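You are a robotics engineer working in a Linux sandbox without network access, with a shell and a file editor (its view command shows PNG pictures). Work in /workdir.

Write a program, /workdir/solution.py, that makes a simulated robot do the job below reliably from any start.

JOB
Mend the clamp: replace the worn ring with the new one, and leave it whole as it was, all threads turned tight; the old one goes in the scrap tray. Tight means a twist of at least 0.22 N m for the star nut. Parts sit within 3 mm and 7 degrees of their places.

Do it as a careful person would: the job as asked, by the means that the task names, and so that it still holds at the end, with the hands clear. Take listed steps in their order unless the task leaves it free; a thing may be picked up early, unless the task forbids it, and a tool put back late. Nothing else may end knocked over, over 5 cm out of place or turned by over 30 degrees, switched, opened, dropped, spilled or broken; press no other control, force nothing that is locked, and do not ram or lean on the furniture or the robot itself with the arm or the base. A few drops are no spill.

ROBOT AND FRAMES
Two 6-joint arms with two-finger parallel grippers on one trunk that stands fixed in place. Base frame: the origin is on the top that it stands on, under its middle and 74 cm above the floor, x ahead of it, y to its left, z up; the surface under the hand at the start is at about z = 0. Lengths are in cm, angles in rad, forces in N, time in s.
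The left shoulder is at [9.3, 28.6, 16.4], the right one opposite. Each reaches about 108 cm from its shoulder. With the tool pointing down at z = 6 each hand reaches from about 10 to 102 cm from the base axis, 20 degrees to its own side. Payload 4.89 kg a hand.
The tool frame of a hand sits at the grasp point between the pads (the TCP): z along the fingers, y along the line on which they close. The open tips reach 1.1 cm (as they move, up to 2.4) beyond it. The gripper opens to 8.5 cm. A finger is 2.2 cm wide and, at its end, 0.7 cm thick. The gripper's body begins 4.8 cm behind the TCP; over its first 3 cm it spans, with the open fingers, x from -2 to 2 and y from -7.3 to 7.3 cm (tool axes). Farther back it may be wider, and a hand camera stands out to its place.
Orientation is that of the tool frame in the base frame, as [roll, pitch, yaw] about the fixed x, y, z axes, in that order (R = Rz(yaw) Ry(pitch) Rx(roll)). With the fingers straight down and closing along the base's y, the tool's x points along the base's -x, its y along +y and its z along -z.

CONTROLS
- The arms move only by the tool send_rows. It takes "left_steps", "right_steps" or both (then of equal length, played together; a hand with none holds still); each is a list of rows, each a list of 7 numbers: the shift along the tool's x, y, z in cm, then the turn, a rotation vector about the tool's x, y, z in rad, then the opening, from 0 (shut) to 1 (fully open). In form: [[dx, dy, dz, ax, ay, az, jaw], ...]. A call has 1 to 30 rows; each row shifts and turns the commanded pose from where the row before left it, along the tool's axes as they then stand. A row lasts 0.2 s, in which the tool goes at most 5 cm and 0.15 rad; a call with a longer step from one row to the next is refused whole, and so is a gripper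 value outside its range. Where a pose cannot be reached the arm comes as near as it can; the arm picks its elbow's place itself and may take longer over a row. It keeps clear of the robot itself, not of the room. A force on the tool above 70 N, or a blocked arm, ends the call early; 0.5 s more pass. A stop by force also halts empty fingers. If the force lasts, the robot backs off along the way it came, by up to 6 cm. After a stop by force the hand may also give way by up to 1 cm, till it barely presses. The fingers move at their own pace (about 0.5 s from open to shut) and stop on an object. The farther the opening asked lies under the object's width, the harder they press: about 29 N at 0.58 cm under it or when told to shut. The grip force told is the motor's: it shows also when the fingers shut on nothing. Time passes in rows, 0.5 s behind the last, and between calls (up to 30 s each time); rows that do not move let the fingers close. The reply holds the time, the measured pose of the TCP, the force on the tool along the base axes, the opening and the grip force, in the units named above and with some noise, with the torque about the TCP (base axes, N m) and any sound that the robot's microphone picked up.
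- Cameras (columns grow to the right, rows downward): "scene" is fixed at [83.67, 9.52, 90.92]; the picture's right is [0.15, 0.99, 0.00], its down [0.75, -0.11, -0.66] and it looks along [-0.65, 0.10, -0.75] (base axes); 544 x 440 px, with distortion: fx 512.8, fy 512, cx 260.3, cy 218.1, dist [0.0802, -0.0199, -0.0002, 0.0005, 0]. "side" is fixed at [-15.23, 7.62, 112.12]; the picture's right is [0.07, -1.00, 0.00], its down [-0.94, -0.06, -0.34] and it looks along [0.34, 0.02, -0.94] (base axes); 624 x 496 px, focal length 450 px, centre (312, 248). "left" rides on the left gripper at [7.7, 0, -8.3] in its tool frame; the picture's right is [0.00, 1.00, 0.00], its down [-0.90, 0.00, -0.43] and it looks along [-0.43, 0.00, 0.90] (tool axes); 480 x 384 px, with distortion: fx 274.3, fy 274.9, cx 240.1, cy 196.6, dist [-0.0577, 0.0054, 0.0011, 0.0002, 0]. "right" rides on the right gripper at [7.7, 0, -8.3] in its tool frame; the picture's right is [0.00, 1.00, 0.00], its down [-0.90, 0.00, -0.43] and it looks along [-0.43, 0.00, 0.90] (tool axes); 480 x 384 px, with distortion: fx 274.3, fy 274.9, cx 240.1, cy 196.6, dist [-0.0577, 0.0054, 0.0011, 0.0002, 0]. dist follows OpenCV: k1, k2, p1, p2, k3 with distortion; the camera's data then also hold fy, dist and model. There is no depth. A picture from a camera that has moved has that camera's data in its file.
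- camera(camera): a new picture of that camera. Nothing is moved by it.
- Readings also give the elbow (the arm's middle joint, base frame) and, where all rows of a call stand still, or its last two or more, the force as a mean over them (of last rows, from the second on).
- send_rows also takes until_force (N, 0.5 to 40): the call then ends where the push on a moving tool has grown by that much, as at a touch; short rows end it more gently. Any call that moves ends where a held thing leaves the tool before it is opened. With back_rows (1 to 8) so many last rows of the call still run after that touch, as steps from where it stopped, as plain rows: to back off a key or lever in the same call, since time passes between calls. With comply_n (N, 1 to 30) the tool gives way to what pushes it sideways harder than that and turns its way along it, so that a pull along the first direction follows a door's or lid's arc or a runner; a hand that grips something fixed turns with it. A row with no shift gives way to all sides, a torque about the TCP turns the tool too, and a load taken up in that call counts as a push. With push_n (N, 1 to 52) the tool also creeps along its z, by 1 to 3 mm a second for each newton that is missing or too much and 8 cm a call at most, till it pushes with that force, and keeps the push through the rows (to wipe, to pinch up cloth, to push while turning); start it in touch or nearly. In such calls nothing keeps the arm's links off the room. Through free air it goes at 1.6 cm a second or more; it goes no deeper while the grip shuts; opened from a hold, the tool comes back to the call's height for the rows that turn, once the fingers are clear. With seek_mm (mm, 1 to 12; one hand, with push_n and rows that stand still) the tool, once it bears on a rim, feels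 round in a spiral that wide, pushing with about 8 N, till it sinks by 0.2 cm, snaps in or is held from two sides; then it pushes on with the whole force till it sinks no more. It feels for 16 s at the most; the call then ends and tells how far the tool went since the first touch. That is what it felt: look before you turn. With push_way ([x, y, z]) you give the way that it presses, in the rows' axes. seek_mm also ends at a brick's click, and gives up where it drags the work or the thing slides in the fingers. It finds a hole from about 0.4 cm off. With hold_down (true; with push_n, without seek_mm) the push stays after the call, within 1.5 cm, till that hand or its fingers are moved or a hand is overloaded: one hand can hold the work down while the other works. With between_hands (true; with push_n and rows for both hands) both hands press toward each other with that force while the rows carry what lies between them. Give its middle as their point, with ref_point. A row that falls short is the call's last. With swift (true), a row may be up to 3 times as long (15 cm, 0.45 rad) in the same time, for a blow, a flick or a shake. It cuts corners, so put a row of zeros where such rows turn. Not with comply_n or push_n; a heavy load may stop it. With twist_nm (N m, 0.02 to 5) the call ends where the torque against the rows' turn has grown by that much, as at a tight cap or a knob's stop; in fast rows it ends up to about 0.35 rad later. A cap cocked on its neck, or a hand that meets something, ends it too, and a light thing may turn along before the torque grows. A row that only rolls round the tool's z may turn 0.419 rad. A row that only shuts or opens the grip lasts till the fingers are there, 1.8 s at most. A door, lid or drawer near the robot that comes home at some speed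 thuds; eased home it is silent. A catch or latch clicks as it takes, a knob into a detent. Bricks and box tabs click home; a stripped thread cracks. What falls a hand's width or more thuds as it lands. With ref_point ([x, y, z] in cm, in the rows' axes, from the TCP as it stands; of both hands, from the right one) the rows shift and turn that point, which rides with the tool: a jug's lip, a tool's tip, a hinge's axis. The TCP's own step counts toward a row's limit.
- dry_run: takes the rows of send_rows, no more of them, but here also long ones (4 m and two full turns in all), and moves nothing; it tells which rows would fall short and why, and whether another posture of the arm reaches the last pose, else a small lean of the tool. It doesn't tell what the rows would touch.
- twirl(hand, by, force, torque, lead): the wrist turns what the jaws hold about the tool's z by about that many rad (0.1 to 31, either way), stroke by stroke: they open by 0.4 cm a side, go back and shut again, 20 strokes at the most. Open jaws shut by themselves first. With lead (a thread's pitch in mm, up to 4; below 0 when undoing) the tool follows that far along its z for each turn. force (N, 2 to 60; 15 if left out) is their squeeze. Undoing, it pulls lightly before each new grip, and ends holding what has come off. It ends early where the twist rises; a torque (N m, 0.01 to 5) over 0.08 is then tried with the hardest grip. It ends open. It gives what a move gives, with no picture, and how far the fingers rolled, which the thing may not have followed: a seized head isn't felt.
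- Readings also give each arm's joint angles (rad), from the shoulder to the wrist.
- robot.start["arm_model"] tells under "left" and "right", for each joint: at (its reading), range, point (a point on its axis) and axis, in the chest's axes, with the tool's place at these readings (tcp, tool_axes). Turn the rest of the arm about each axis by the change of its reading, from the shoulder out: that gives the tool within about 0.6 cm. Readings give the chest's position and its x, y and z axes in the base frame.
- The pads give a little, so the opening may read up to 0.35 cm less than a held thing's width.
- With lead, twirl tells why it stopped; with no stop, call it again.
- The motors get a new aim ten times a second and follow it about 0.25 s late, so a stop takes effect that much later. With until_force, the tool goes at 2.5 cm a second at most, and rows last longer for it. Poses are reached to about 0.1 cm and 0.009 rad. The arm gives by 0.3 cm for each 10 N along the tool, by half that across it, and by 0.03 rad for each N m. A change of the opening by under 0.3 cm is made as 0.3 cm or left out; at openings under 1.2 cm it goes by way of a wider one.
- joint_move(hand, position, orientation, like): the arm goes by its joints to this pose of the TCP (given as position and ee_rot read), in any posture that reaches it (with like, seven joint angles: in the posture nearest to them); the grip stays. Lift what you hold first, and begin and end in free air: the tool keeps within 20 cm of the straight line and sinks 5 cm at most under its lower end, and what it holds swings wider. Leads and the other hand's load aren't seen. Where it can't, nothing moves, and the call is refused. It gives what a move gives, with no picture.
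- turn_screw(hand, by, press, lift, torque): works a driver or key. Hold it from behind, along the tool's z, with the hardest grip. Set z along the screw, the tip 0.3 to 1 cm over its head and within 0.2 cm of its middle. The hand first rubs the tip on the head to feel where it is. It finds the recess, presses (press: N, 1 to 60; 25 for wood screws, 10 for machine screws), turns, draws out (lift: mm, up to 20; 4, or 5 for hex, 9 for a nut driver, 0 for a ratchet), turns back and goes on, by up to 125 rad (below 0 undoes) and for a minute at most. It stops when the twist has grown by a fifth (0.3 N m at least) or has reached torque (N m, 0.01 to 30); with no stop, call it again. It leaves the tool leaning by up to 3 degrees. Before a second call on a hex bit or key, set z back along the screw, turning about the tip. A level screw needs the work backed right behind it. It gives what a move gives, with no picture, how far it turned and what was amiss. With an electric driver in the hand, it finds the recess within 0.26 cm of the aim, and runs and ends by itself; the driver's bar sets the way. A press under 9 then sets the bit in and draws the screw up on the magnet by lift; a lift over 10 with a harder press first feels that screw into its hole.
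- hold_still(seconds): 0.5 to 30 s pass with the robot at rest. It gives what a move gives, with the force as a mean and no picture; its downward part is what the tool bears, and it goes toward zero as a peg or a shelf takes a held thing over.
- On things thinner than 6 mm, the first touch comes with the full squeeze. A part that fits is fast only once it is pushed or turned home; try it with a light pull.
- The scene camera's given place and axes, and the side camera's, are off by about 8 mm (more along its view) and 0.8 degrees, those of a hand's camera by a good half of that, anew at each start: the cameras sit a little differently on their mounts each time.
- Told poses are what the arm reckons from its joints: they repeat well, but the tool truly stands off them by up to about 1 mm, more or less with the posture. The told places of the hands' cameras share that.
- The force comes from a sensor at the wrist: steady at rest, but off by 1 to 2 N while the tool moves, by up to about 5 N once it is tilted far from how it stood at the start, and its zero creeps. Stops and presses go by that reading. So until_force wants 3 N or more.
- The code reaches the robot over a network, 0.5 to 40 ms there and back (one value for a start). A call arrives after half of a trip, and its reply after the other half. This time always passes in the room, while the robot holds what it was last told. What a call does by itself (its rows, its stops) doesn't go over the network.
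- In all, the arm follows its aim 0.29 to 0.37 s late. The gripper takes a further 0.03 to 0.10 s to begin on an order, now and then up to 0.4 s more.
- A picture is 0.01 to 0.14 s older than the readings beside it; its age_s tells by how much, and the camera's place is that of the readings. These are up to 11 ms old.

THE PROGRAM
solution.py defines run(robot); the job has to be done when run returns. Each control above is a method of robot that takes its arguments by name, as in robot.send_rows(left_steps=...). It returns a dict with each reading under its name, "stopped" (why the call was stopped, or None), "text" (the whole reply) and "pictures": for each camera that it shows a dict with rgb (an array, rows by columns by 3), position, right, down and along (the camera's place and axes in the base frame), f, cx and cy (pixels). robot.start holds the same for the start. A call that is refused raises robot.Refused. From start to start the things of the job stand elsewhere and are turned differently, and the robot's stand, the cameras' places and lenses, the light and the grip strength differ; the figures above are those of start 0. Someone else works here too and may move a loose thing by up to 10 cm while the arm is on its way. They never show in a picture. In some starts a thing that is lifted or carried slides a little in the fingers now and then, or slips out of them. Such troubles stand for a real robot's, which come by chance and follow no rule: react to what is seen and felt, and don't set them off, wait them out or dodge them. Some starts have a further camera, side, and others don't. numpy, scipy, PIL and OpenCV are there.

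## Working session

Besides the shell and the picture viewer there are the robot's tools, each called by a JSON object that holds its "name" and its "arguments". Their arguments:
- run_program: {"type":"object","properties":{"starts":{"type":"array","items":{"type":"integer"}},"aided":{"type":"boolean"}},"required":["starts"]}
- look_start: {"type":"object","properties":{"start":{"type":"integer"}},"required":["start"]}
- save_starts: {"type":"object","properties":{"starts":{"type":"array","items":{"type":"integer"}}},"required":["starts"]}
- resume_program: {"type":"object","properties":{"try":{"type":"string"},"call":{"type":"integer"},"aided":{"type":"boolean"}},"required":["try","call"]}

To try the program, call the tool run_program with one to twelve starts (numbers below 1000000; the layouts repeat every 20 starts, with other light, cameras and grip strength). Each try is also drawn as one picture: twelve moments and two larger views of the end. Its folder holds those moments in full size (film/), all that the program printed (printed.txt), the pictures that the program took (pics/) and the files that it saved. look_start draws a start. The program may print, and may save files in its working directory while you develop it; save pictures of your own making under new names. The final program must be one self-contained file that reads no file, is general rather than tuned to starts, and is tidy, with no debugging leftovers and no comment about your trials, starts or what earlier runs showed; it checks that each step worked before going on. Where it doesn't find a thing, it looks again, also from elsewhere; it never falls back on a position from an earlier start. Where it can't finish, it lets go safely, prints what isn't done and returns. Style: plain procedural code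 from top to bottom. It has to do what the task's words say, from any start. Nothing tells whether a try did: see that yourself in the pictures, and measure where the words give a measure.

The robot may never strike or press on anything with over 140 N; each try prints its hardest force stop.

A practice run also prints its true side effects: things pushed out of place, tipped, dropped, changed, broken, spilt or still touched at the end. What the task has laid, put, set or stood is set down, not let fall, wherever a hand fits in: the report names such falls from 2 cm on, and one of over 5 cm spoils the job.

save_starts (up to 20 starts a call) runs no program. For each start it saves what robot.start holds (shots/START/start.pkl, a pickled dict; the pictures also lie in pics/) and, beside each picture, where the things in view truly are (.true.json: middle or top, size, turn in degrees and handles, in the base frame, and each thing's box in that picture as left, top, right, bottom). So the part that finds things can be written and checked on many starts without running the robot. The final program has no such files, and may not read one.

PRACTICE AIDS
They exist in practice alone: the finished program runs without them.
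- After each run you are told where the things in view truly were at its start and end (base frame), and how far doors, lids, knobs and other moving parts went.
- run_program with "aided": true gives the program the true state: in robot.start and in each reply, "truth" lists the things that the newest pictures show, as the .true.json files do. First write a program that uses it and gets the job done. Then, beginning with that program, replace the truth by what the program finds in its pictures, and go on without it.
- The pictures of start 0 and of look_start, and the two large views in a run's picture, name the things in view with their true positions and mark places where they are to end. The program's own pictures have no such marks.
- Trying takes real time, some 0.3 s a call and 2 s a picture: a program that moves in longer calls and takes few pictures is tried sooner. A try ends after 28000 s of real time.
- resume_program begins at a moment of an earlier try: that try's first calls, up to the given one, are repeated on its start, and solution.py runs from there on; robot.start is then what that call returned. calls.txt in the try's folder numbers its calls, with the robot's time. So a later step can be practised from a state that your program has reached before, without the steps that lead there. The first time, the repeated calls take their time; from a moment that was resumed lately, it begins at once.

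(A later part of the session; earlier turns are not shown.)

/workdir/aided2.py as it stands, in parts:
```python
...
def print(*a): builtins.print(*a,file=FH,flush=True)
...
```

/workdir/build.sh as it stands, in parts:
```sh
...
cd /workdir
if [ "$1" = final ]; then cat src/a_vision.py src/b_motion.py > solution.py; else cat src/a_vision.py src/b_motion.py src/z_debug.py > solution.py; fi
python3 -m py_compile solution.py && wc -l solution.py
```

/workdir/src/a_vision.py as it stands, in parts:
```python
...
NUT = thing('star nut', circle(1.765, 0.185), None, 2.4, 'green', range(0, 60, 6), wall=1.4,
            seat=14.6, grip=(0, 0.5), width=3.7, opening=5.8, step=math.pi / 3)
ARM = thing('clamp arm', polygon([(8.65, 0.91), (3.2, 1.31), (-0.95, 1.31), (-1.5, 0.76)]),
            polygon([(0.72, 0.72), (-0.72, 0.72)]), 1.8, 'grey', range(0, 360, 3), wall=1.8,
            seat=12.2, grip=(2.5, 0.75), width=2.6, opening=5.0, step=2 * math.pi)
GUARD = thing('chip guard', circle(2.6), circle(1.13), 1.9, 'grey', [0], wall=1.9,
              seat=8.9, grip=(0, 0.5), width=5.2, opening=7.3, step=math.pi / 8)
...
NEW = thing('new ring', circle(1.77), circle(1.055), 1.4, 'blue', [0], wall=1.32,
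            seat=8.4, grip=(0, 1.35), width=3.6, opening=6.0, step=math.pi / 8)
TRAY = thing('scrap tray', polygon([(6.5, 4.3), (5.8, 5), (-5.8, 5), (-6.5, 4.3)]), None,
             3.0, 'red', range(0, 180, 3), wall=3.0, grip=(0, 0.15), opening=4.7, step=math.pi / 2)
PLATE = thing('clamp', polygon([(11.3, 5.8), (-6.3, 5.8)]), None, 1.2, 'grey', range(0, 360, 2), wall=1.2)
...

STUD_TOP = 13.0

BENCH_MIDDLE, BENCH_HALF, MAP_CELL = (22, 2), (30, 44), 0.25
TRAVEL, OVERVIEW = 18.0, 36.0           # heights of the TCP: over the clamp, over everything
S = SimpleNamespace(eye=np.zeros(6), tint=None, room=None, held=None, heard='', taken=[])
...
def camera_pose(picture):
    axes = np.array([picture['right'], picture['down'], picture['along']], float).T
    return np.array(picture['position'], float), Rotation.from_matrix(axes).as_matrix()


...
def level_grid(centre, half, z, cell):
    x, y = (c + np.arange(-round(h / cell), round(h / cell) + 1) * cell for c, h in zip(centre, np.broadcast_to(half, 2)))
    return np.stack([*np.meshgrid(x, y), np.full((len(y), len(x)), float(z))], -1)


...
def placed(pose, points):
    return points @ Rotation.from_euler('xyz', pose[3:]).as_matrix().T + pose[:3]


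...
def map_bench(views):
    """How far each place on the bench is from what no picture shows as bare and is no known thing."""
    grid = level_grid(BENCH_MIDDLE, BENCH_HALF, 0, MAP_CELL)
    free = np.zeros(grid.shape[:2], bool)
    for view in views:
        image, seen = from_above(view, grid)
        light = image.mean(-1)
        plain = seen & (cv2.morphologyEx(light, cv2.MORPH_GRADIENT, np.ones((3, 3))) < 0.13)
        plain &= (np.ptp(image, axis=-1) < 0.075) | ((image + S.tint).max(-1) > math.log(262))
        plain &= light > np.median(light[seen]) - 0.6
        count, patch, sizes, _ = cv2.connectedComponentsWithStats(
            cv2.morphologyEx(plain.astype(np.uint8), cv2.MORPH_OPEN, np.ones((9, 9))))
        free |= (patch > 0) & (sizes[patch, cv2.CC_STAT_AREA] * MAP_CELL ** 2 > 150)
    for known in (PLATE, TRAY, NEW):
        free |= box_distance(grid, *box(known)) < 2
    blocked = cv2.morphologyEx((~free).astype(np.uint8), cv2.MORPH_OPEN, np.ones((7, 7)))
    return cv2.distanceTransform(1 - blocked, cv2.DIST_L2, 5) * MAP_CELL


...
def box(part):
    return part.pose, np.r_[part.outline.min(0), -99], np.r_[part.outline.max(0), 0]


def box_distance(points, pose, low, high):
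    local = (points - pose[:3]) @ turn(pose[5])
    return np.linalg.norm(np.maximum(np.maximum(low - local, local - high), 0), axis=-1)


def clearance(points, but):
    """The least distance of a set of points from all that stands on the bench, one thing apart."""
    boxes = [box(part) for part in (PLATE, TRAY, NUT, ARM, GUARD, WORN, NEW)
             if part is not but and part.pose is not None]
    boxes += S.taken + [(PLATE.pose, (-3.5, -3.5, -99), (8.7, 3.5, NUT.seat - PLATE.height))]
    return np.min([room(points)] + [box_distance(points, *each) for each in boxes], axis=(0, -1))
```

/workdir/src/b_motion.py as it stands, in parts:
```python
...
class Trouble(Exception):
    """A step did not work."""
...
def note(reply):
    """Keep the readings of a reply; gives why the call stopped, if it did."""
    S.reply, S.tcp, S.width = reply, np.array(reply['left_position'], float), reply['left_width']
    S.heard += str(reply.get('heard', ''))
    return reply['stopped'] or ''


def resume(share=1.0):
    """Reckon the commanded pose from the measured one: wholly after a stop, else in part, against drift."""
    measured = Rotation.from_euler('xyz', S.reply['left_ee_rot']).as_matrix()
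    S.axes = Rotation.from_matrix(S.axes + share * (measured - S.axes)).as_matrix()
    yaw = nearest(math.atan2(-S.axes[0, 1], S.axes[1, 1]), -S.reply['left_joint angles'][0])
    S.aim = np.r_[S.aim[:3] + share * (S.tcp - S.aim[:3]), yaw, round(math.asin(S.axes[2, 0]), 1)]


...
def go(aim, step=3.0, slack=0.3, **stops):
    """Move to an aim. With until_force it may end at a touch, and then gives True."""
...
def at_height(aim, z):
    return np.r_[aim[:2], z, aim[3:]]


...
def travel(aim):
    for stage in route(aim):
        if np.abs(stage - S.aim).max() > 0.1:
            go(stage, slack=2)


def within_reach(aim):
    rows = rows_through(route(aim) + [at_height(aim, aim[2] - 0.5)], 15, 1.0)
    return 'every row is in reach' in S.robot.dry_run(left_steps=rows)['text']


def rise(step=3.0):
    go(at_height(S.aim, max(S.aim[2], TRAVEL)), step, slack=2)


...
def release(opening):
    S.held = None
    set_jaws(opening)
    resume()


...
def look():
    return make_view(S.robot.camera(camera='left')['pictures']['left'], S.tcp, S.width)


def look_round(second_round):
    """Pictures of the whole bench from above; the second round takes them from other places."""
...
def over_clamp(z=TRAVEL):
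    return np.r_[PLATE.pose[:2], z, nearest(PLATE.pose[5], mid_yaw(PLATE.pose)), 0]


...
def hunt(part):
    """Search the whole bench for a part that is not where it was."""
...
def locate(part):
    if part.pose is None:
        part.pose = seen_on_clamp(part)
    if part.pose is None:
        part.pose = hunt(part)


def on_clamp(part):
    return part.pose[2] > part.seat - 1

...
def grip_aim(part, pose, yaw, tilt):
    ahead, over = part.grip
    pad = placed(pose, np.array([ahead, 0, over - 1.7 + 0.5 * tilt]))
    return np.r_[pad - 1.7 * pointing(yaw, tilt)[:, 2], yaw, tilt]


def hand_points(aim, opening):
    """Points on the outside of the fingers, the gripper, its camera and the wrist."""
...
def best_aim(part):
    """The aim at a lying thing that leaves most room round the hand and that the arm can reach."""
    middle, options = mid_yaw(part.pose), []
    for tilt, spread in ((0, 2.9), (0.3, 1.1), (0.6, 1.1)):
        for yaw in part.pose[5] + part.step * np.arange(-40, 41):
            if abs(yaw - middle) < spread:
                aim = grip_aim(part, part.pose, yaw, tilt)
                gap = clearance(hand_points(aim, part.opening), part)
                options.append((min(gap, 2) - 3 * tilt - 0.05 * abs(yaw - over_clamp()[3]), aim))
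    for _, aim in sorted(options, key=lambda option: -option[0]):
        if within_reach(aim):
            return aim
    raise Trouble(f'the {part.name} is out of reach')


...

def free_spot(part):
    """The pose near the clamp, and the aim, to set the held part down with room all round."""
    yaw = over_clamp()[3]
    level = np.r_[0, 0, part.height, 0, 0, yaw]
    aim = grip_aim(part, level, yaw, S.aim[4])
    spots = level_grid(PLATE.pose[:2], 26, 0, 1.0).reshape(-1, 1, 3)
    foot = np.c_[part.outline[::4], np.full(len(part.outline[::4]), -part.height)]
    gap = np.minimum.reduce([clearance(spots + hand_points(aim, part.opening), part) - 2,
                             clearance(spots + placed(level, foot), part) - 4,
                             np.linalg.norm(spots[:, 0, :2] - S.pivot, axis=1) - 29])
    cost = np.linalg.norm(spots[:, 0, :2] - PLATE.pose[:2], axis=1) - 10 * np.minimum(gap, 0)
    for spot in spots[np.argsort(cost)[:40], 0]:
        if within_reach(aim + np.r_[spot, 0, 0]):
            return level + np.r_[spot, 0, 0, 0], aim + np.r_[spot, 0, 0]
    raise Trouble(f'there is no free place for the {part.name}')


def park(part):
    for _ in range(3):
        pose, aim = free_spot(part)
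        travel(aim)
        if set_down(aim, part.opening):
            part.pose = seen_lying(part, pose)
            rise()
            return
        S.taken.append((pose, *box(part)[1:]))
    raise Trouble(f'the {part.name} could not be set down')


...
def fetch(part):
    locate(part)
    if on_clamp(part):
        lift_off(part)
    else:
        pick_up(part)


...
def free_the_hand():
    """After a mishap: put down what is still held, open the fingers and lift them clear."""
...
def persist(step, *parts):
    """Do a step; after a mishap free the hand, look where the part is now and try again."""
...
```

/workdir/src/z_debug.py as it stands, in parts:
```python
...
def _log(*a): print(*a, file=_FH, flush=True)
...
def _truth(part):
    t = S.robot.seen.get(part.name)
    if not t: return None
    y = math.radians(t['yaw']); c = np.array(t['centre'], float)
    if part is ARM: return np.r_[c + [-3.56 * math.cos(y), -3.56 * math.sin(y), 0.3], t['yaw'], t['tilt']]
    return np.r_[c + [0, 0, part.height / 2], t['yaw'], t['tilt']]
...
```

```bash
cd /workdir && cat src/z_debug.py && cat lg.sh && cat mont.py && cat dump.py && cat ev.py && ls runs/022_start55 runs/022_start55/im | head -80; ./lg.sh 022_start55 | cut -c1-220 | tail -70
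```

```text
# ---- development wrapper
import pickle, traceback, time, sys
np.set_printoptions(precision=2, suppress=True, linewidth=200)
_FH = open('log.txt', 'w')
def _log(*a): print(*a, file=_FH, flush=True)
class _Proxy:
    def __init__(s, r): s.r = r; s.start = r.start; s.Refused = r.Refused; s.seen = {}; s.pics = []; s.prev = None
    def __getattr__(s, name):
        def call(**kw):
            r = getattr(s.r, name)(**kw)
            f = sys._getframe(1); st = []
            while f and f.f_code.co_name != 'persist' and len(st) < 7: st.append(f.f_code.co_name); f = f.f_back
            st = '>'.join(x for x in st[::-1] if x not in ('send', 'go'))
            for t in r.get('truth', []): s.seen[t['name']] = t
            if name == 'camera':
                s.pics.append(dict(name=st.replace('>', '_'), pic=r['pictures']['left'], truth=r.get('truth', []), read={k: v for k, v in S.reply.items() if k not in ('pictures', 'arm_model', 'truth')}))
                _log('  PIC', len(s.pics) - 1, st)
            elif name == 'dry_run':
                if 'every row is in reach' not in r['text']: _log('  dry', r['text'][:150].replace('\n', ' '))
            else:
                ex = r['text'].split('chest axes')[1].split('\n', 1); h = ''
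                t = S.held and next((t for t in r.get('truth', []) if t['name'] == S.held.name), None)
                if t:
                    R = Rotation.from_euler('xyz', r['left_ee_rot']).as_matrix(); h = f"IN {R.T @ (np.array(t['centre']) - r['left_position'])} tilt {t['tilt']}"
                _log(st, r['clock'], r['left_position'], 'F', r['left_force'], 'w', r['left_width'], h, '|', ex[1].replace('\n', ' / ')[:130] if len(ex) > 1 else '')
            return r
        return call
def _truth(part):
    t = S.robot.seen.get(part.name)
    if not t: return None
    y = math.radians(t['yaw']); c = np.array(t['centre'], float)
    if part is ARM: return np.r_[c + [-3.56 * math.cos(y), -3.56 * math.sin(y), 0.3], t['yaw'], t['tilt']]
    return np.r_[c + [0, 0, part.height / 2], t['yaw'], t['tilt']]
def _trace(name):
    f = globals()[name]
    def g(*a, **k):
        t0 = time.process_time(); r = f(*a, **k); p = a[0] if a and hasattr(a[0], 'outline') else None
        _log('  =', name, p.name if p else '', r, 'true', _truth(p) if p else '', 'cpu %.1f' % (time.process_time() - t0)); return r
    globals()[name] = g
for _n in ('find_clamp', 'calibrate', 'seen_on_clamp', 'seen_lying', 'hunt', 'held_offset', 'best_aim', 'free_spot'): _trace(_n)
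_search, _refine = search, refine
def search(part, *a, **k):
    r = _search(part, *a, **k)
    if sys._getframe(1).f_code.co_name in ('seen_lying', 'hunt', 'survey'): _log('    search', part.name, '%.2f' % r[0], r[1])
    return r
def refine(part, *a, **k):
    r = _refine(part, *a, **k); _log('    refine %.2f' % r[0], r[1][:3], np.degrees(r[1][3:])); return r
_run = run
def run(robot):
    p = _Proxy(robot)
    try: _run(p)
    except Exception: print(traceback.format_exc()[-600:])
    finally:
        pickle.dump(p.pics, open('log.pkl', 'wb'))
        if S.room is not None: cv2.imwrite('room.png', (np.minimum(S.room, 10) * 20 + 50 * (S.room > 0)).astype(np.uint8)[::-1])
#!/bin/sh
cut -c1-250 runs/$1/log.txt | sed 's/stopped in row//; s/(left hand): the force on the tool changed by as much.*/TOUCH/; s/>g>/>/; s/; the commanded.*//; s/fit>fetch>//' | grep -v "^  PIC"
import sys,cv2,numpy as np
out=sys.argv[1]; cols=int(sys.argv[2]); sc=float(sys.argv[3]); fs=sys.argv[4:]
ims=[]
for f in fs:
    im=cv2.imread(f); im=cv2.resize(im,(int(480*sc),int(384*sc)),interpolation=cv2.INTER_CUBIC)
    cv2.putText(im,'/'.join(f.split('/')[-3:])[-40:],(4,14),0,0.45,(0,255,255),1); ims.append(im)
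while len(ims)%cols: ims.append(np.zeros_like(ims[0]))
cv2.imwrite(out,np.vstack([np.hstack(ims[i:i+cols]) for i in range(0,len(ims),cols)]))
import sys,pickle,cv2,os
for d in sys.argv[1:]:
    L=pickle.load(open(d+'/log.pkl','rb')); os.makedirs(d+'/im',exist_ok=True)
    for i,e in enumerate(L):
        cv2.imwrite(f"{d}/im/{i:02d}_{e['name'].replace(' ','')}.png",e['pic']['rgb'][:,:,::-1])
    print(d,len(L))
import sys,re,glob,numpy as np
for d in sys.argv[1:]:
    prev=None; out=[]
    for l in open(d+'/log.txt'):
        m=re.search(r'^(\S+) ([\d.]+) (\[[^\]]*\]).* w ([\d.]+) IN \[([^\]]*)\] tilt (\d+)',l)
        if 'left the tool' in l: out.append('   OUT '+l[:170].strip())
        if m:
            v=np.r_[np.array(m[5].split(),float),float(m[6])]
            if prev is not None and 'left the' not in l and (np.abs(v-prev)>[.3,.3,.3,3]).any(): out.append(f'   slide {m[1][-36:]} t{m[2]} z{eval(m[3])[2]} w{m[4]} {np.round(v-prev,2)}')
            prev=v
        elif 'set_jaws' in l or 'twirl' in l: prev=None
        if 'push' in l and 'stopped' not in l and False: out.append(l)
    t=open(d+'/log.txt').read()
    print(d,'pushes',t.count('>push')//2,'sounds',re.findall(r'heard: (\w+)',t)); print('\n'.join(out)) if out else 0
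runs/022_start55:
calls.txt
film
film.png
im
log.pkl
log.txt
pics
printed.txt
room.png
solution.py

runs/022_start55/im:
00_survey_look_round_look.png
01_survey_look_round_look.png
02_survey_look_round_look.png
03_survey_look_round_clamp_look.png
04_survey_look_round_clamp_look.png
05_survey_look_round_clamp_look.png
06_survey_look_round_clamp_look.png
07_survey_look_round_clamp_look.png
08_survey_look_round_clamp_look.png
09_take_off_park_g_seen_lying_look.png
100_fit_fetch_pick_up_approach_g_seen_lying_look.png
101_fit_fetch_locate_g_seen_on_clamp_look.png
102_fit_fetch_locate_g_hunt_look_round_look.png
103_fit_fetch_locate_g_hunt_look_round_look.png
104_fit_fetch_locate_g_hunt_look_round_look.png
105_fit_fetch_pick_up_approach_g_seen_lying_look.png
106_fit_fetch_pick_up_approach_g_seen_lying_look.png
107_fit_fetch_pick_up_approach_g_seen_lying_look.png
108_fetch_pick_up_approach_g_hunt_look_round_look.png
109_fetch_pick_up_approach_g_hunt_look_round_look.png
10_take_off_park_g_seen_lying_look.png
110_fetch_pick_up_approach_g_hunt_look_round_look.png
111_fit_fetch_pick_up_approach_g_seen_lying_look.png
112_fit_fetch_pick_up_approach_g_seen_lying_look.png
113_fit_fetch_pick_up_approach_g_seen_lying_look.png
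114_fit_fetch_pick_up_approach_g_seen_lying_look.png
115_fit_fetch_pick_up_approach_g_seen_lying_look.png
116_fit_fetch_pick_up_approach_g_seen_lying_look.png
117_fetch_pick_up_approach_g_hunt_look_round_look.png
118_fetch_pick_up_approach_g_hunt_look_round_look.png
119_fetch_pick_up_approach_g_hunt_look_round_look.png
11_take_off_park_g_seen_lying_look.png
120_fit_fetch_pick_up_approach_g_seen_lying_look.png
121_fit_fetch_pick_up_approach_g_seen_lying_look.png
122_fit_fetch_pick_up_approach_g_seen_lying_look.png
123_fetch_pick_up_approach_g_hunt_look_round_look.png
124_fetch_pick_up_approach_g_hunt_look_round_look.png
125_fetch_pick_up_approach_g_hunt_look_round_look.png
126_fit_fetch_pick_up_approach_g_seen_lying_look.png
127_fit_fetch_pick_up_approach_g_seen_lying_look.png
128_fit_fetch_pick_up_approach_g_seen_lying_look.png
129_fit_fetch_pick_up_approach_g_seen_lying_look.png
12_scrap_approach_g_seen_lying_look.png
130_fit_fetch_pick_up_approach_g_seen_lying_look.png
131_fit_fetch_pick_up_approach_g_seen_lying_look.png
132_fit_fetch_pick_up_approach_g_seen_lying_look.png
133_fit_fetch_pick_up_approach_g_seen_lying_look.png
134_fit_fetch_pick_up_approach_g_seen_lying_look.png
135_fit_fetch_pick_up_approach_g_seen_lying_look.png
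136_fit_fetch_pick_up_approach_g_seen_lying_look.png
137_fit_fetch_pick_up_approach_g_seen_lying_look.png
138_fit_fetch_pick_up_approach_g_seen_lying_look.png
139_fit_fetch_pick_up_approach_g_seen_lying_look.png
13_scrap_approach_g_seen_lying_look.png
140_fit_fetch_pick_up_approach_g_seen_lying_look.png
141_fetch_pick_up_approach_g_hunt_look_round_look.png
142_fetch_pick_up_approach_g_hunt_look_round_look.png
143_fetch_pick_up_approach_g_hunt_look_round_look.png
144_fit_fetch_pick_up_approach_g_seen_lying_look.png
145_fit_fetch_pick_up_approach_g_seen_lying_look.png
146_fit_fetch_pick_up_approach_g_seen_lying_look.png
147_fit_fetch_pick_up_approach_g_seen_lying_look.png
148_fit_fetch_pick_up_approach_g_seen_lying_look.png
149_fit_fetch_pick_up_approach_g_seen_lying_look.png
14_scrap_g_seen_lying_look.png
150_fit_fetch_pick_up_approach_g_seen_lying_look.png
151_fit_fetch_pick_up_approach_g_seen_lying_look.png
    refine 0.55 [ 3.16 12.7   1.9 ] [-0.   -0.   -0.03]
  = seen_lying chip guard [ 3.16 12.7   1.9  -0.   -0.   -0.  ] true [  3.2   12.7    1.95 -97.   180.  ] cpu 0.1
pick_up>approach>rise 680.2 [2.97, 13.66, 17.95] F [-1.3, -0.8, -0.2] w 7.28  | 
  = best_aim chip guard [ 3.16 12.7   2.4  -1.57  0.  ] true [  3.2   12.7    1.95 -97.   180.  ] cpu 0.0
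pick_up>approach>travel 681.0 [3.14, 12.74, 17.92] F [-0.6, -0.2, -0.7] w 7.28  | 
    search chip guard 0.74 [ 3.16 13.    1.9   0.    0.    0.  ]
    refine 0.61 [ 3.15 13.07  1.9 ] [-0.    0.    0.34]
  = seen_lying chip guard [ 3.15 13.07  1.9  -0.    0.    0.01] true [  3.2   12.7    1.95 -97.   180.  ] cpu 0.1
pick_up>approach 682.5 [3.18, 13.06, 7.42] F [-1.3, -0.5, -0.2] w 7.28  | 
    search chip guard 0.62 [ 3.15 13.67  1.9   0.    0.    0.  ]
    refine 0.40 [ 3.17 13.68  1.9 ] [ 0.    0.   -0.01]
  = seen_lying chip guard [ 3.17 13.68  1.9   0.    0.   -0.  ] true [  3.2   12.7    1.95 -97.   180.  ] cpu 0.1
pick_up>approach 685.2 [3.21, 13.7, 2.46] F [-1.2, -0.2, -0.2] w 7.28  | 
    search chip guard 0.54 [ 3.02 12.78  1.9   0.    0.    0.  ]
    refine 0.33 [ 2.95 12.83  1.9 ] [0.   0.   2.48]
    search chip guard 0.52 [ 3.17 12.88  1.9   0.    0.    0.  ]
    refine 0.37 [ 3.2  12.93  1.9 ] [ 0.   -0.   -3.28]
  = seen_lying chip guard [ 3.2  12.93  1.9   0.   -0.   -0.06] true [  3.2   12.7    1.95 -97.   180.  ] cpu 0.1
pick_up>approach>rise 687.2 [3.13, 13.7, 18.04] F [-1.4, -0.3, -0.1] w 7.28  | 
approach>hunt>look_round>travel 690.2 [30.03, 26.91, 36.03] F [-0.3, -0.4, -0.7] w 7.28  | 
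approach>hunt>look_round>travel 692.5 [16.0, 9.94, 36.03] F [-0.8, 0.0, 0.1] w 7.28  | 
approach>hunt>look_round>travel 694.6 [26.03, -8.02, 35.98] F [-0.2, -0.2, -0.6] w 7.28  | 
    search chip guard 0.61 [ 3.4 12.8  1.9  0.   0.   0. ]
  = hunt chip guard [ 3.4 12.8  1.9  0.   0.   0. ] true [  3.2   12.7    1.95 -97.   180.  ] cpu 0.2
  = best_aim chip guard [ 3.4  12.8   2.4  -1.57  0.  ] true [  3.2   12.7    1.95 -97.   180.  ] cpu 0.0
pick_up>approach>travel 697.8 [3.36, 12.69, 18.0] F [-1.0, -0.4, -0.5] w 7.28  | 
    search chip guard 0.73 [ 3.1 13.1  1.9  0.   0.   0. ]
    refine 0.58 [ 3.12 13.1   1.9 ] [-0.    0.   -1.09]
  = seen_lying chip guard [ 3.12 13.1   1.9  -0.    0.   -0.02] true [  3.2   12.7    1.95 -97.   180.  ] cpu 0.1
pick_up>approach 699.4 [3.06, 13.01, 7.45] F [-0.8, 0.1, -0.4] w 7.28  | 
    search chip guard 0.61 [ 3.27 13.7   1.9   0.    0.    0.  ]
    refine 0.37 [ 3.25 13.67  1.9 ] [0.   0.   0.58]
  = seen_lying chip guard [ 3.25 13.67  1.9   0.    0.    0.01] true [  3.2   12.7    1.95 -97.   180.  ] cpu 0.1
pick_up>approach 702.1 [3.28, 13.63, 2.33] F [-0.6, 0.1, 0.3] w 7.28  | 
    search chip guard 0.54 [ 3.1  12.77  1.9   0.    0.    0.  ]
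    refine 0.54 [ 3.16 12.7   1.9 ] [-0. -0. -1.]
  = seen_lying chip guard [ 3.16 12.7   1.9  -0.   -0.   -0.02] true [  3.2   12.7    1.95 -97.   180.  ] cpu 0.1
pick_up>approach>rise 704.0 [3.24, 13.59, 18.04] F [-0.8, 0.3, -0.7] w 7.28  | 
  = best_aim chip guard [ 3.16 12.7   2.4  -1.59  0.  ] true [  3.2   12.7    1.95 -97.   180.  ] cpu 0.0
pick_up>approach>travel 704.9 [3.14, 12.65, 17.98] F [-1.2, -0.1, -0.7] w 7.28  | 
    search chip guard 0.76 [ 3.16 13.    1.9   0.    0.    0.  ]
    refine 0.61 [ 3.14 13.07  1.9 ] [-0.    0.    1.76]
  = seen_lying chip guard [ 3.14 13.07  1.9  -0.    0.    0.03] true [  3.2   12.7    1.95 -97.   180.  ] cpu 0.1
pick_up>approach 706.6 [3.15, 13.06, 7.42] F [-1.0, -0.5, -0.4] w 7.28  | 
    search chip guard 0.58 [ 3.14 13.52  1.9   0.    0.    0.  ]
    refine 0.41 [ 3.21 13.58  1.9 ] [ 0.   -0.   -1.53]
  = seen_lying chip guard [ 3.21 13.58  1.9   0.   -0.   -0.03] true [  3.2   12.7    1.95 -97.   180.  ] cpu 0.1
pick_up>approach 709.4 [3.2, 13.63, 2.35] F [-0.6, 0.8, -0.3] w 7.28  | 
    search chip guard 0.56 [ 3.06 12.83  1.9   0.    0.    0.  ]
    refine 0.40 [ 3.17 12.73  1.9 ] [-0.   -0.   -0.03]
  = seen_lying chip guard [ 3.17 12.73  1.9  -0.   -0.   -0.  ] true [  3.2   12.7    1.95 -97.   180.  ] cpu 0.1
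pick_up>approach>rise 711.3 [3.21, 13.61, 18.01] F [-0.5, -0.6, -0.5] w 7.28  | 
  = best_aim chip guard [ 3.17 12.73  2.4  -1.57  0.  ] true [  3.2   12.7    1.95 -97.   180.  ] cpu 0.0
pick_up>approach>travel 712.2 [3.13, 12.75, 17.89] F [-0.9, 0.0, -0.1] w 7.28  | 
    search chip guard 0.74 [ 3.17 13.03  1.9   0.    0.    0.  ]
    refine 0.53 [ 3.17 13.07  1.9 ] [-0.    0.    0.01]
  = seen_lying chip guard [ 3.17 13.07  1.9  -0.    0.    0.  ] true [  3.2   12.7    1.95 -97.   180.  ] cpu 0.1
pick_up>approach 713.7 [3.21, 13.04, 7.37] F [-0.6, -0.5, -0.3] w 7.28  | 
    search chip guard 0.62 [ 3.17 13.67  1.9   0.    0.    0.  ]
    refine 0.37 [ 3.15 13.64  1.9 ] [ 0.   -0.   -1.62]
  = seen_lying chip guard [ 3.15 13.64  1.9   0.   -0.   -0.03] true [  3.2   12.7    1.95 -97.   180.  ] cpu 0.1
pick_up>approach 716.4 [3.09, 13.67, 2.42] F [-0.1, -0.1, -0.3] w 7.28  | 
    search chip guard 0.57 [ 3.   12.74  1.9   0.    0.    0.  ]
    refine 0.53 [ 3.12 12.66  1.9 ] [-0.   -0.    1.07]
  = seen_lying chip guard [ 3.12 12.66  1.9  -0.   -0.    0.02] true [  3.2   12.7    1.95 -97.   180.  ] cpu 0.1
pick_up>approach>rise 718.4 [3.14, 13.68, 18.02] F [-1.3, -0.5, -1.3] w 7.28  | 
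_run_module_as_main>_run_code><module>>run>run>withdraw>free_the_hand 719.9 [3.15, 13.67, 18.0] F [-0.9, -0.2, -1.1] w 7.28  | 
<module>>run>run>withdraw>free_the_hand>set_jaws 720.7 [3.15, 13.67, 18.0] F [-1.1, -0.4, -1.0] w 8.48  | 
run>run>withdraw>free_the_hand>rise 721.6 [3.15, 13.67, 18.01] F [-1.0, -0.5, -0.9] w 8.48  | 
_run_module_as_main>_run_code><module>>run>run>withdraw 724.0 [3.06, 13.7, 36.02] F [-0.6, 0.3, -0.3] w 8.48  | 
```

```bash
cd /workdir && ./lg.sh 022_start55 | cut -c1-200 | grep -n "" | sed -n 95,150p; ls runs/022_start55/im | sort -n | sed -n 18,36p; python3 mont.py v/m.png 3 1.0 $(ls runs/022_start55/im/* | sort -t/ -k4 -n | sed -n '22,33p')
```

```text
95:    refine 0.67 [ 21.5  -11.12   1.4 ] [-0. -0.  0.]
96:  = seen_lying worn ring [ 21.5  -11.12   1.4   -0.    -0.     0.  ] true [ 21.5 -10.9   1.8 -90.    0. ] cpu 0.0
97:scrap>rise 319.8 [21.45, -10.91, 17.98] F [-1.4, 0.1, 0.1] w 4.68  | 
98:  = best_aim new ring [ 6.8   7.    2.75 -2.36  0.  ] true [  6.8   6.9   1.4 162.    0. ] cpu 0.0
99:pick_up>approach>travel 322.0 [6.81, 7.02, 17.98] F [-0.2, -1.2, -0.7] w 4.68  | 
100:pick_up>approach>set_jaws 323.5 [6.81, 7.01, 17.98] F [-0.3, -1.1, -0.8] w 6.0  | 
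101:    search new ring 0.94 [6.8  6.85 1.4  0.   0.   0.  ]
102:    refine 0.95 [6.77 6.89 1.4 ] [-0.  0. -0.]
103:  = seen_lying new ring [ 6.77  6.89  1.4  -0.    0.   -0.  ] true [  6.8   6.9   1.4 162.    0. ] cpu 0.0
104:pick_up>approach 325.0 [6.81, 6.8, 7.78] F [-0.1, 0.0, 0.3] w 6.0  | 
105:    search new ring 0.96 [6.77 6.89 1.4  0.   0.   0.  ]
106:    refine 0.89 [6.79 6.88 1.4 ] [-0.  0.  0.]
107:  = seen_lying new ring [ 6.79  6.88  1.4  -0.    0.    0.  ] true [  6.8   6.9   1.4 162.    0. ] cpu 0.0
108:pick_up>approach 327.7 [6.77, 6.82, 2.73] F [-0.1, -0.3, 0.5] w 6.0  | 
109:    search new ring 0.93 [6.79 6.88 1.4  0.   0.   0.  ]
110:    refine 0.83 [6.77 6.92 1.4 ] [-0.  0.  0.]
111:  = seen_lying new ring [ 6.77  6.92  1.4  -0.    0.    0.  ] true [  6.8   6.9   1.4 162.    0. ] cpu 0.0
112:pick_up>approach 328.6 [6.73, 6.88, 2.74] F [0.1, -0.2, 0.3] w 6.0  | 
113:pick_up>shut_on>set_jaws 330.1 [6.74, 6.96, 2.76] F [-0.4, -0.5, 1.1] w 3.6  | 
114:pick_up>rise 332.3 [6.75, 6.97, 18.01] F [-0.5, -0.9, -1.1] w 3.6 IN [0.06 0.01 2.01] tilt 0 | 
115:fit>slide_on>travel 334.4 [22.48, 13.01, 18.0] F [-1.4, -0.2, -0.1] w 3.6 IN [0.09 0.02 2.1 ] tilt 0 | 
116:    refine 0.59 [22.5  13.   16.55] [ -0.43  -1.11 -90.06]
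117:    refine 0.64 [22.5  12.99 16.53] [ -0.08  -1.02 -90.06]
118:    refine 0.35 [22.5  12.99 15.9 ] [ -0.55  -1.03 -90.06]
119:    refine 0.60 [22.48 13.12 15.47] [  0.22   0.   -90.06]
120:    refine 0.57 [22.48 13.1  15.45] [  0.04  -0.07 -90.06]
121:    refine 0.47 [22.47 13.05 15.33] [  0.09   0.01 -90.06]
122:  = held_offset new ring [ 0.02 -0.02 -1.47] true [  22.5   13.1   16.6 -153.     0. ] cpu 0.2
123:fit>slide_on 335.6 [22.46, 12.91, 16.84] F [0.1, -0.1, 0.3] w 3.6 IN [0.09 0.04 2.04] tilt 0 | 
124:fit>slide_on>feel_down 341.5 [22.42, 12.94, 9.73] F [-0.4, -0.1, 0.6] w 3.6 IN [ 0.06 -0.02  2.03] tilt 0 |  26 TOUCH
125:fit>slide_on>feel_down 342.5 [22.42, 12.94, 9.73] F [-0.3, -0.2, 0.0] w 3.6 IN [ 0.06 -0.02  2.03] tilt 0 | 
126:fit>release>set_jaws 343.3 [22.41, 12.94, 9.72] F [-0.6, -0.4, 0.0] w 6.0  | 
127:fit>rise 345.8 [22.42, 12.91, 18.03] F [-0.8, -0.1, -0.5] w 6.0  | 
128:    refine 0.48 [22.5  12.93  8.17] [-0.3  -0.11  0.  ]
129:  = seen_on_clamp new ring [22.5  12.93  8.17 -0.01 -0.    0.  ] true [  22.4   13.     8.4 -153.     0. ] cpu 0.1
130:  = best_aim chip guard [-0.48 12.91  2.4  -1.59  0.  ] true [ -0.5   13.     1.95 -90.     0.  ] cpu 0.0
131:pick_up>approach>travel 348.1 [-0.42, 13.02, 18.06] F [-0.3, 0.2, -0.2] w 6.0  | 
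132:pick_up>approach>set_jaws 348.9 [-0.42, 13.02, 18.06] F [-0.3, 0.1, -0.2] w 7.28  | 
133:    search chip guard 0.94 [-0.48 12.91  1.9   0.    0.    0.  ]
134:    refine 0.95 [-0.49 12.94  1.9 ] [0.   0.   2.65]
135:  = seen_lying chip guard [-0.49 12.94  1.9   0.    0.    0.05] true [ -0.5   13.     1.95 -90.     0.  ] cpu 0.1
136:pick_up>approach 350.4 [-0.46, 12.94, 7.48] F [-0.5, 0.0, 0.2] w 7.28  | 
137:    search chip guard 0.83 [-0.49 12.94  1.9   0.    0.    0.  ]
138:    refine 0.65 [-0.47 12.9   1.9 ] [ 0.   -0.   -2.37]
139:  = seen_lying chip guard [-0.47 12.9   1.9   0.   -0.   -0.04] true [ -0.5   13.     1.95 -90.     0.  ] cpu 0.1
140:pick_up>approach 353.2 [-0.47, 12.93, 2.39] F [-1.1, -0.2, 0.0] w 7.28  | 
141:    search chip guard 0.78 [-0.47 13.05  1.9   0.    0.    0.  ]
142:    refine 0.62 [-0.5  12.94  1.9 ] [-0.   -0.    0.09]
143:  = seen_lying chip guard [-0.5  12.94  1.9  -0.   -0.    0.  ] true [ -0.5   13.     1.95 -90.     0.  ] cpu 0.1
144:pick_up>approach 354.1 [-0.48, 12.93, 2.39] F [-0.1, -0.4, -0.2] w 7.28  | 
145:pick_up>shut_on>set_jaws 355.6 [-0.47, 12.94, 2.41] F [-0.4, 0.0, -0.3] w 5.24  | 
146:pick_up>rise 357.8 [-0.48, 13.01, 18.0] F [-0.8, 0.2, -0.1] w 4.36 IN [ 0.06 -0.36 15.7 ] tilt 34 | heard: thud
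147:free_the_hand 359.3 [-0.48, 13.01, 17.99] F [-0.9, 0.1, 0.0] w 0.0  | 
148:free_the_hand>set_jaws 360.8 [-0.39, 12.94, 17.99] F [-0.5, -0.1, -0.2] w 4.0  | 
149:free_the_hand>rise 361.7 [-0.39, 12.94, 17.99] F [-0.7, -0.3, -0.5] w 4.0  | 
150:fetch>locate>seen_on_clamp>travel 363.9 [22.54, 12.93, 18.01] F [-0.7, -0.6, 0.5] w 4.0  | 
17_fit_fetch_pick_up_approach_g_seen_lying_look.png
18_fit_slide_on_g_held_offset_look.png
19_fit_g_seen_on_clamp_look.png
20_fit_fetch_pick_up_approach_g_seen_lying_look.png
21_fit_fetch_pick_up_approach_g_seen_lying_look.png
22_fit_fetch_pick_up_approach_g_seen_lying_look.png
23_fit_fetch_locate_g_seen_on_clamp_look.png
24_fit_fetch_locate_g_hunt_look_round_look.png
25_fit_fetch_locate_g_hunt_look_round_look.png
26_fit_fetch_locate_g_hunt_look_round_look.png
27_fit_fetch_pick_up_approach_g_seen_lying_look.png
28_fit_fetch_pick_up_approach_g_seen_lying_look.png
29_fit_fetch_pick_up_approach_g_seen_lying_look.png
30_fit_fetch_pick_up_approach_g_seen_lying_look.png
31_fit_fetch_pick_up_approach_g_seen_lying_look.png
32_fit_fetch_pick_up_approach_g_seen_lying_look.png
33_fetch_pick_up_approach_g_hunt_look_round_look.png
34_fetch_pick_up_approach_g_hunt_look_round_look.png
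35_fetch_pick_up_approach_g_hunt_look_round_look.png
```

View /workdir/v/m.png

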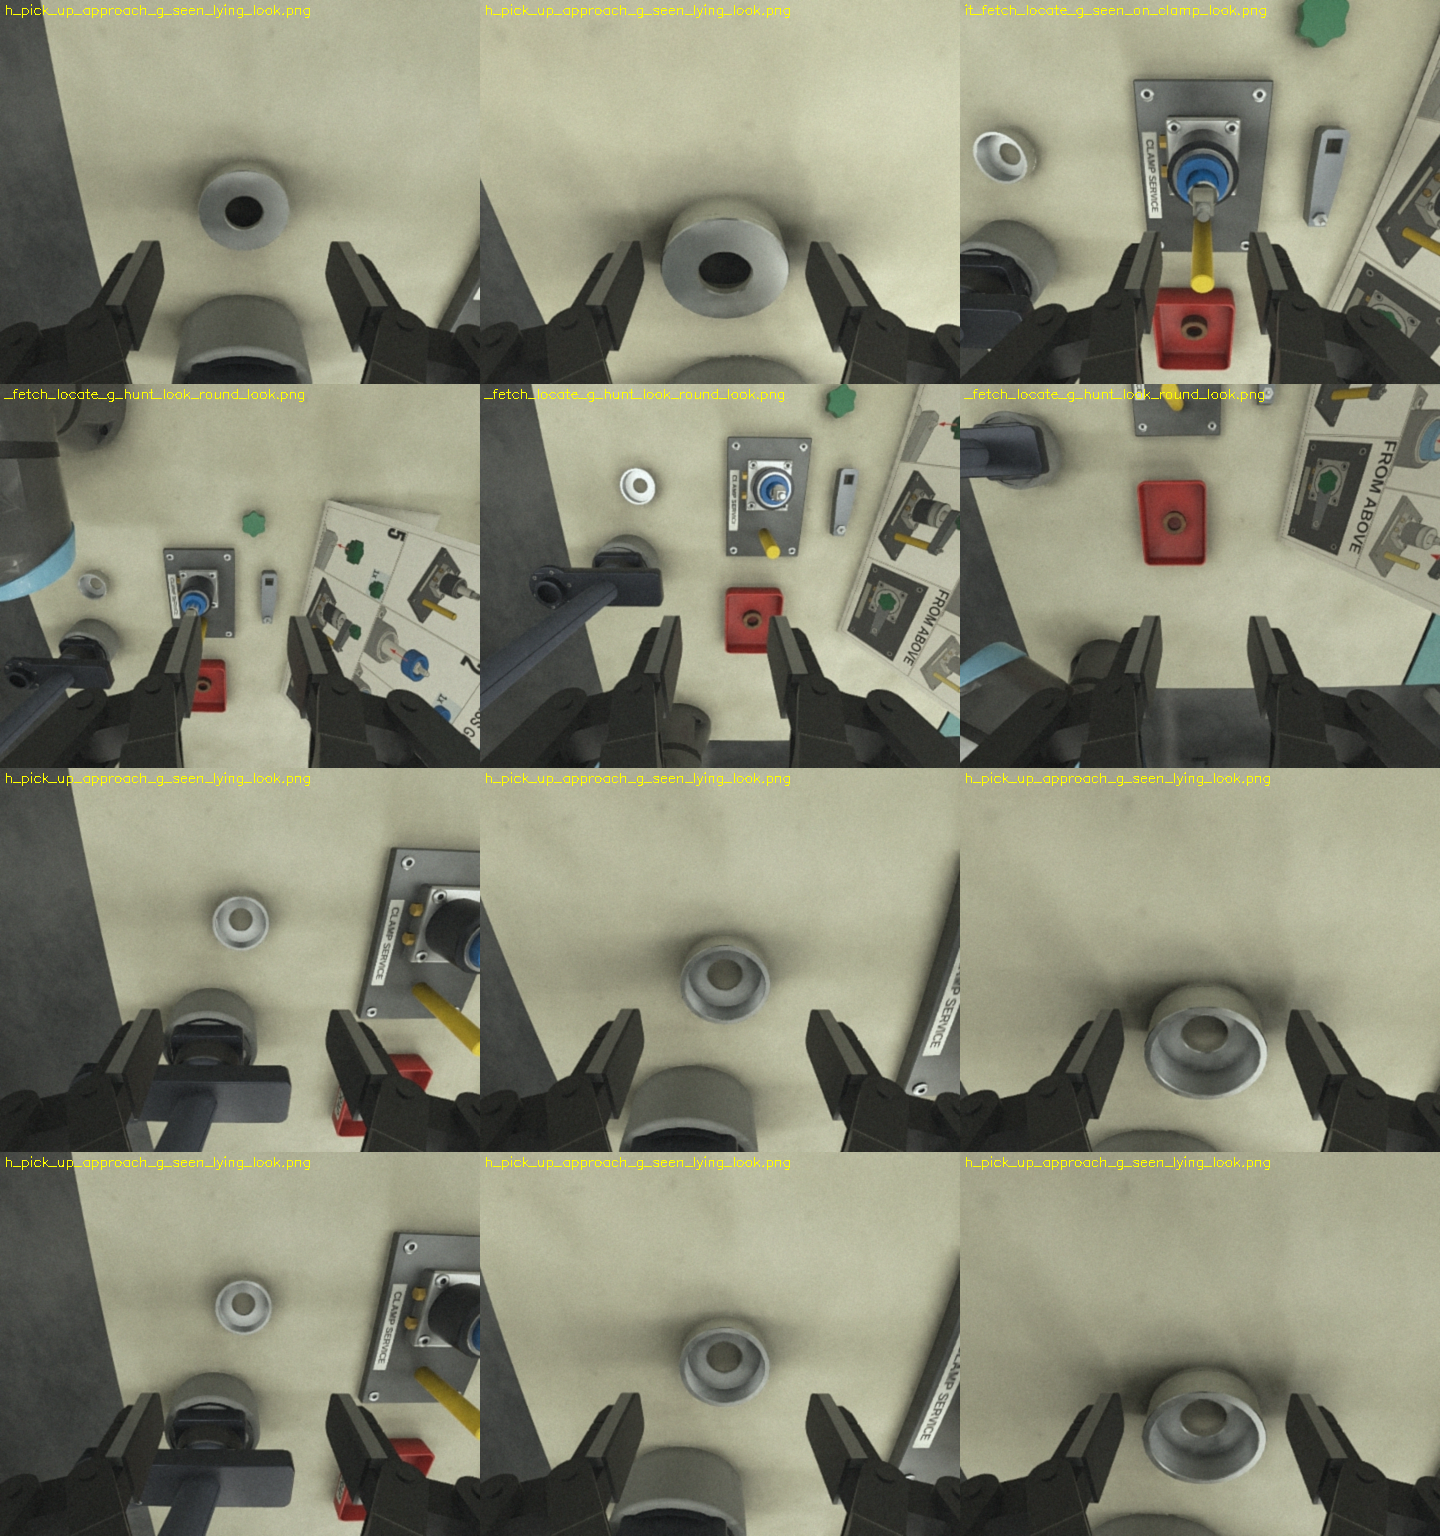

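```bash
cd /workdir && python3 - <<'E'
import re
p='src/b_motion.py'; s=open(p).read()
s=s.replace("""            part.pose = hunt(part)
        aim = best_aim(part)
""","""            part.pose = hunt(part)
        if np.linalg.norm(S.aim[:2] - part.pose[:2]) > 12:
            travel(over_clamp())
        aim = best_aim(part)
""")
s=s.replace("min(gap, 2) - 3 * tilt","min(gap, 2) - 5 * tilt")
old=s[s.index("def free_spot(part):"):s.index("def park(part):")]
new='''def free_spot(part):
    """The pose near the clamp, and the aim, to set the held part down with room all round."""
    yaw = over_clamp()[3]
    level = np.r_[0, 0, part.height, 0, 0, yaw]
    aims = [grip_aim(part, level, yaw, tilt) for tilt in sorted({0, S.aim[4]})]
    hands = np.vstack([hand_points(aim, part.opening) for aim in aims])
    spots = level_grid(PLATE.pose[:2], 28, 0, 1.0).reshape(-1, 1, 3)
    foot = np.c_[part.outline[::4], np.full(len(part.outline[::4]), -part.height)]
    gap = np.minimum.reduce([clearance(spots + hands, part) - 2,
                             clearance(spots + placed(level, foot), part) - 4,
                             np.linalg.norm(spots[:, 0, :2], axis=1) - 15,
                             np.linalg.norm(spots[:, 0, :2] - S.pivot, axis=1) - 29])
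    cost = np.linalg.norm(spots[:, 0, :2] - PLATE.pose[:2], axis=1) - 10 * np.minimum(gap, 0)
    for spot in spots[np.argsort(cost)[:60], 0]:
        if all(within_reach(aim + np.r_[spot, 0, 0]) for aim in aims):
            return level + np.r_[spot, 0, 0, 0], aims[-1] + np.r_[spot, 0, 0]
    raise Trouble(f'there is no free place for the {part.name}')


'''
s=s.replace(old,new)
open(p,'w').write(s)
p='src/a_vision.py'; s=open(p).read()
s=s.replace("""        free |= box_distance(grid, *box(known)) < 2
""","""        free |= box_distance(grid, *box(known)) < 2
    free &= np.linalg.norm(grid, axis=-1) > TRUNK
""")
s=s.replace("STUD_TOP = 13.0\n","STUD_TOP = 13.0\nTRUNK = 5.0                             # the radius of the robot's own foot\n")
open(p,'w').write(s)
E
cat > src/x_drop.py <<'E'

# ---- drop experiment
def _run(robot):
    S.robot, S.jaw, S.aim, S.axes = robot, 8.5, np.zeros(5), np.eye(3)
    note(robot.start); resume()
    lens, lens_axes = camera_pose(robot.start['pictures']['left'])
    S.mount_place, S.mount_axes = S.axes.T @ (lens - S.tcp), S.axes.T @ lens_axes
    joints = np.array(robot.start['arm_model']['left']['point'])[:, :2] + robot.start['chest position'][:2]
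    S.pivot, S.offset = joints[0], np.linalg.norm(joints[1] - joints[0])
    persist(survey)
    pickle.dump(dict(eye=S.eye, tint=S.tint, room=S.room, mp=S.mount_place, ma=S.mount_axes, plate=PLATE.pose, tray=TRAY.pose), open('state.pkl', 'wb'))
    rng = np.random.default_rng(int(abs(S.eye[0]) * 1e6))
    for part in (NUT, ARM, GUARD): persist(take_off, part)
    for part in (GUARD, NUT, ARM, NEW):
        try:
            for i in range(6):
                fetch(part)
                pose, aim = free_spot(part); travel(aim)
                h, t = rng.uniform(7, 16), rng.uniform(-0.25, 0.25) * (1 + i * 0.6)
                go(np.r_[aim[:2], aim[2] + h, aim[3], t]); release(part.opening)
                note(S.robot.hold_still(seconds=3)); go(at_height(aim, 24)); look()
                tr = S.robot.seen[part.name]
                print(part.name, i, 'h %.0f t %.0f' % (h, math.degrees(t)), 'moved %.1f' % np.linalg.norm(np.array(tr['centre'][:2]) - pose[:2]), tr['centre'], tr['yaw'], tr['tilt'])
                part.pose = np.r_[_truth(part)[:2], part.height, 0, 0, math.radians(tr['yaw'])]
                if tr['tilt'] > 12:
                    _log('TRUTH', tr)
                    look_round(False)
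                    c = np.array(tr['centre'])
                    for z, dy in ((18, 0), (18, 1.2), (18, -1.2), (11, 0), (8, 0)):
                        a = np.r_[c[:2], z, over_clamp()[3] + dy, 0]
                        travel(a); go(a); look()
                    rise()
                    break
        except Trouble as e:
            print(part.name, e); free_the_hand()
E
cat src/a_vision.py src/b_motion.py src/z_debug.py src/x_drop.py > solution.py; python3 -m py_compile solution.py
```

```text
(no output)
```

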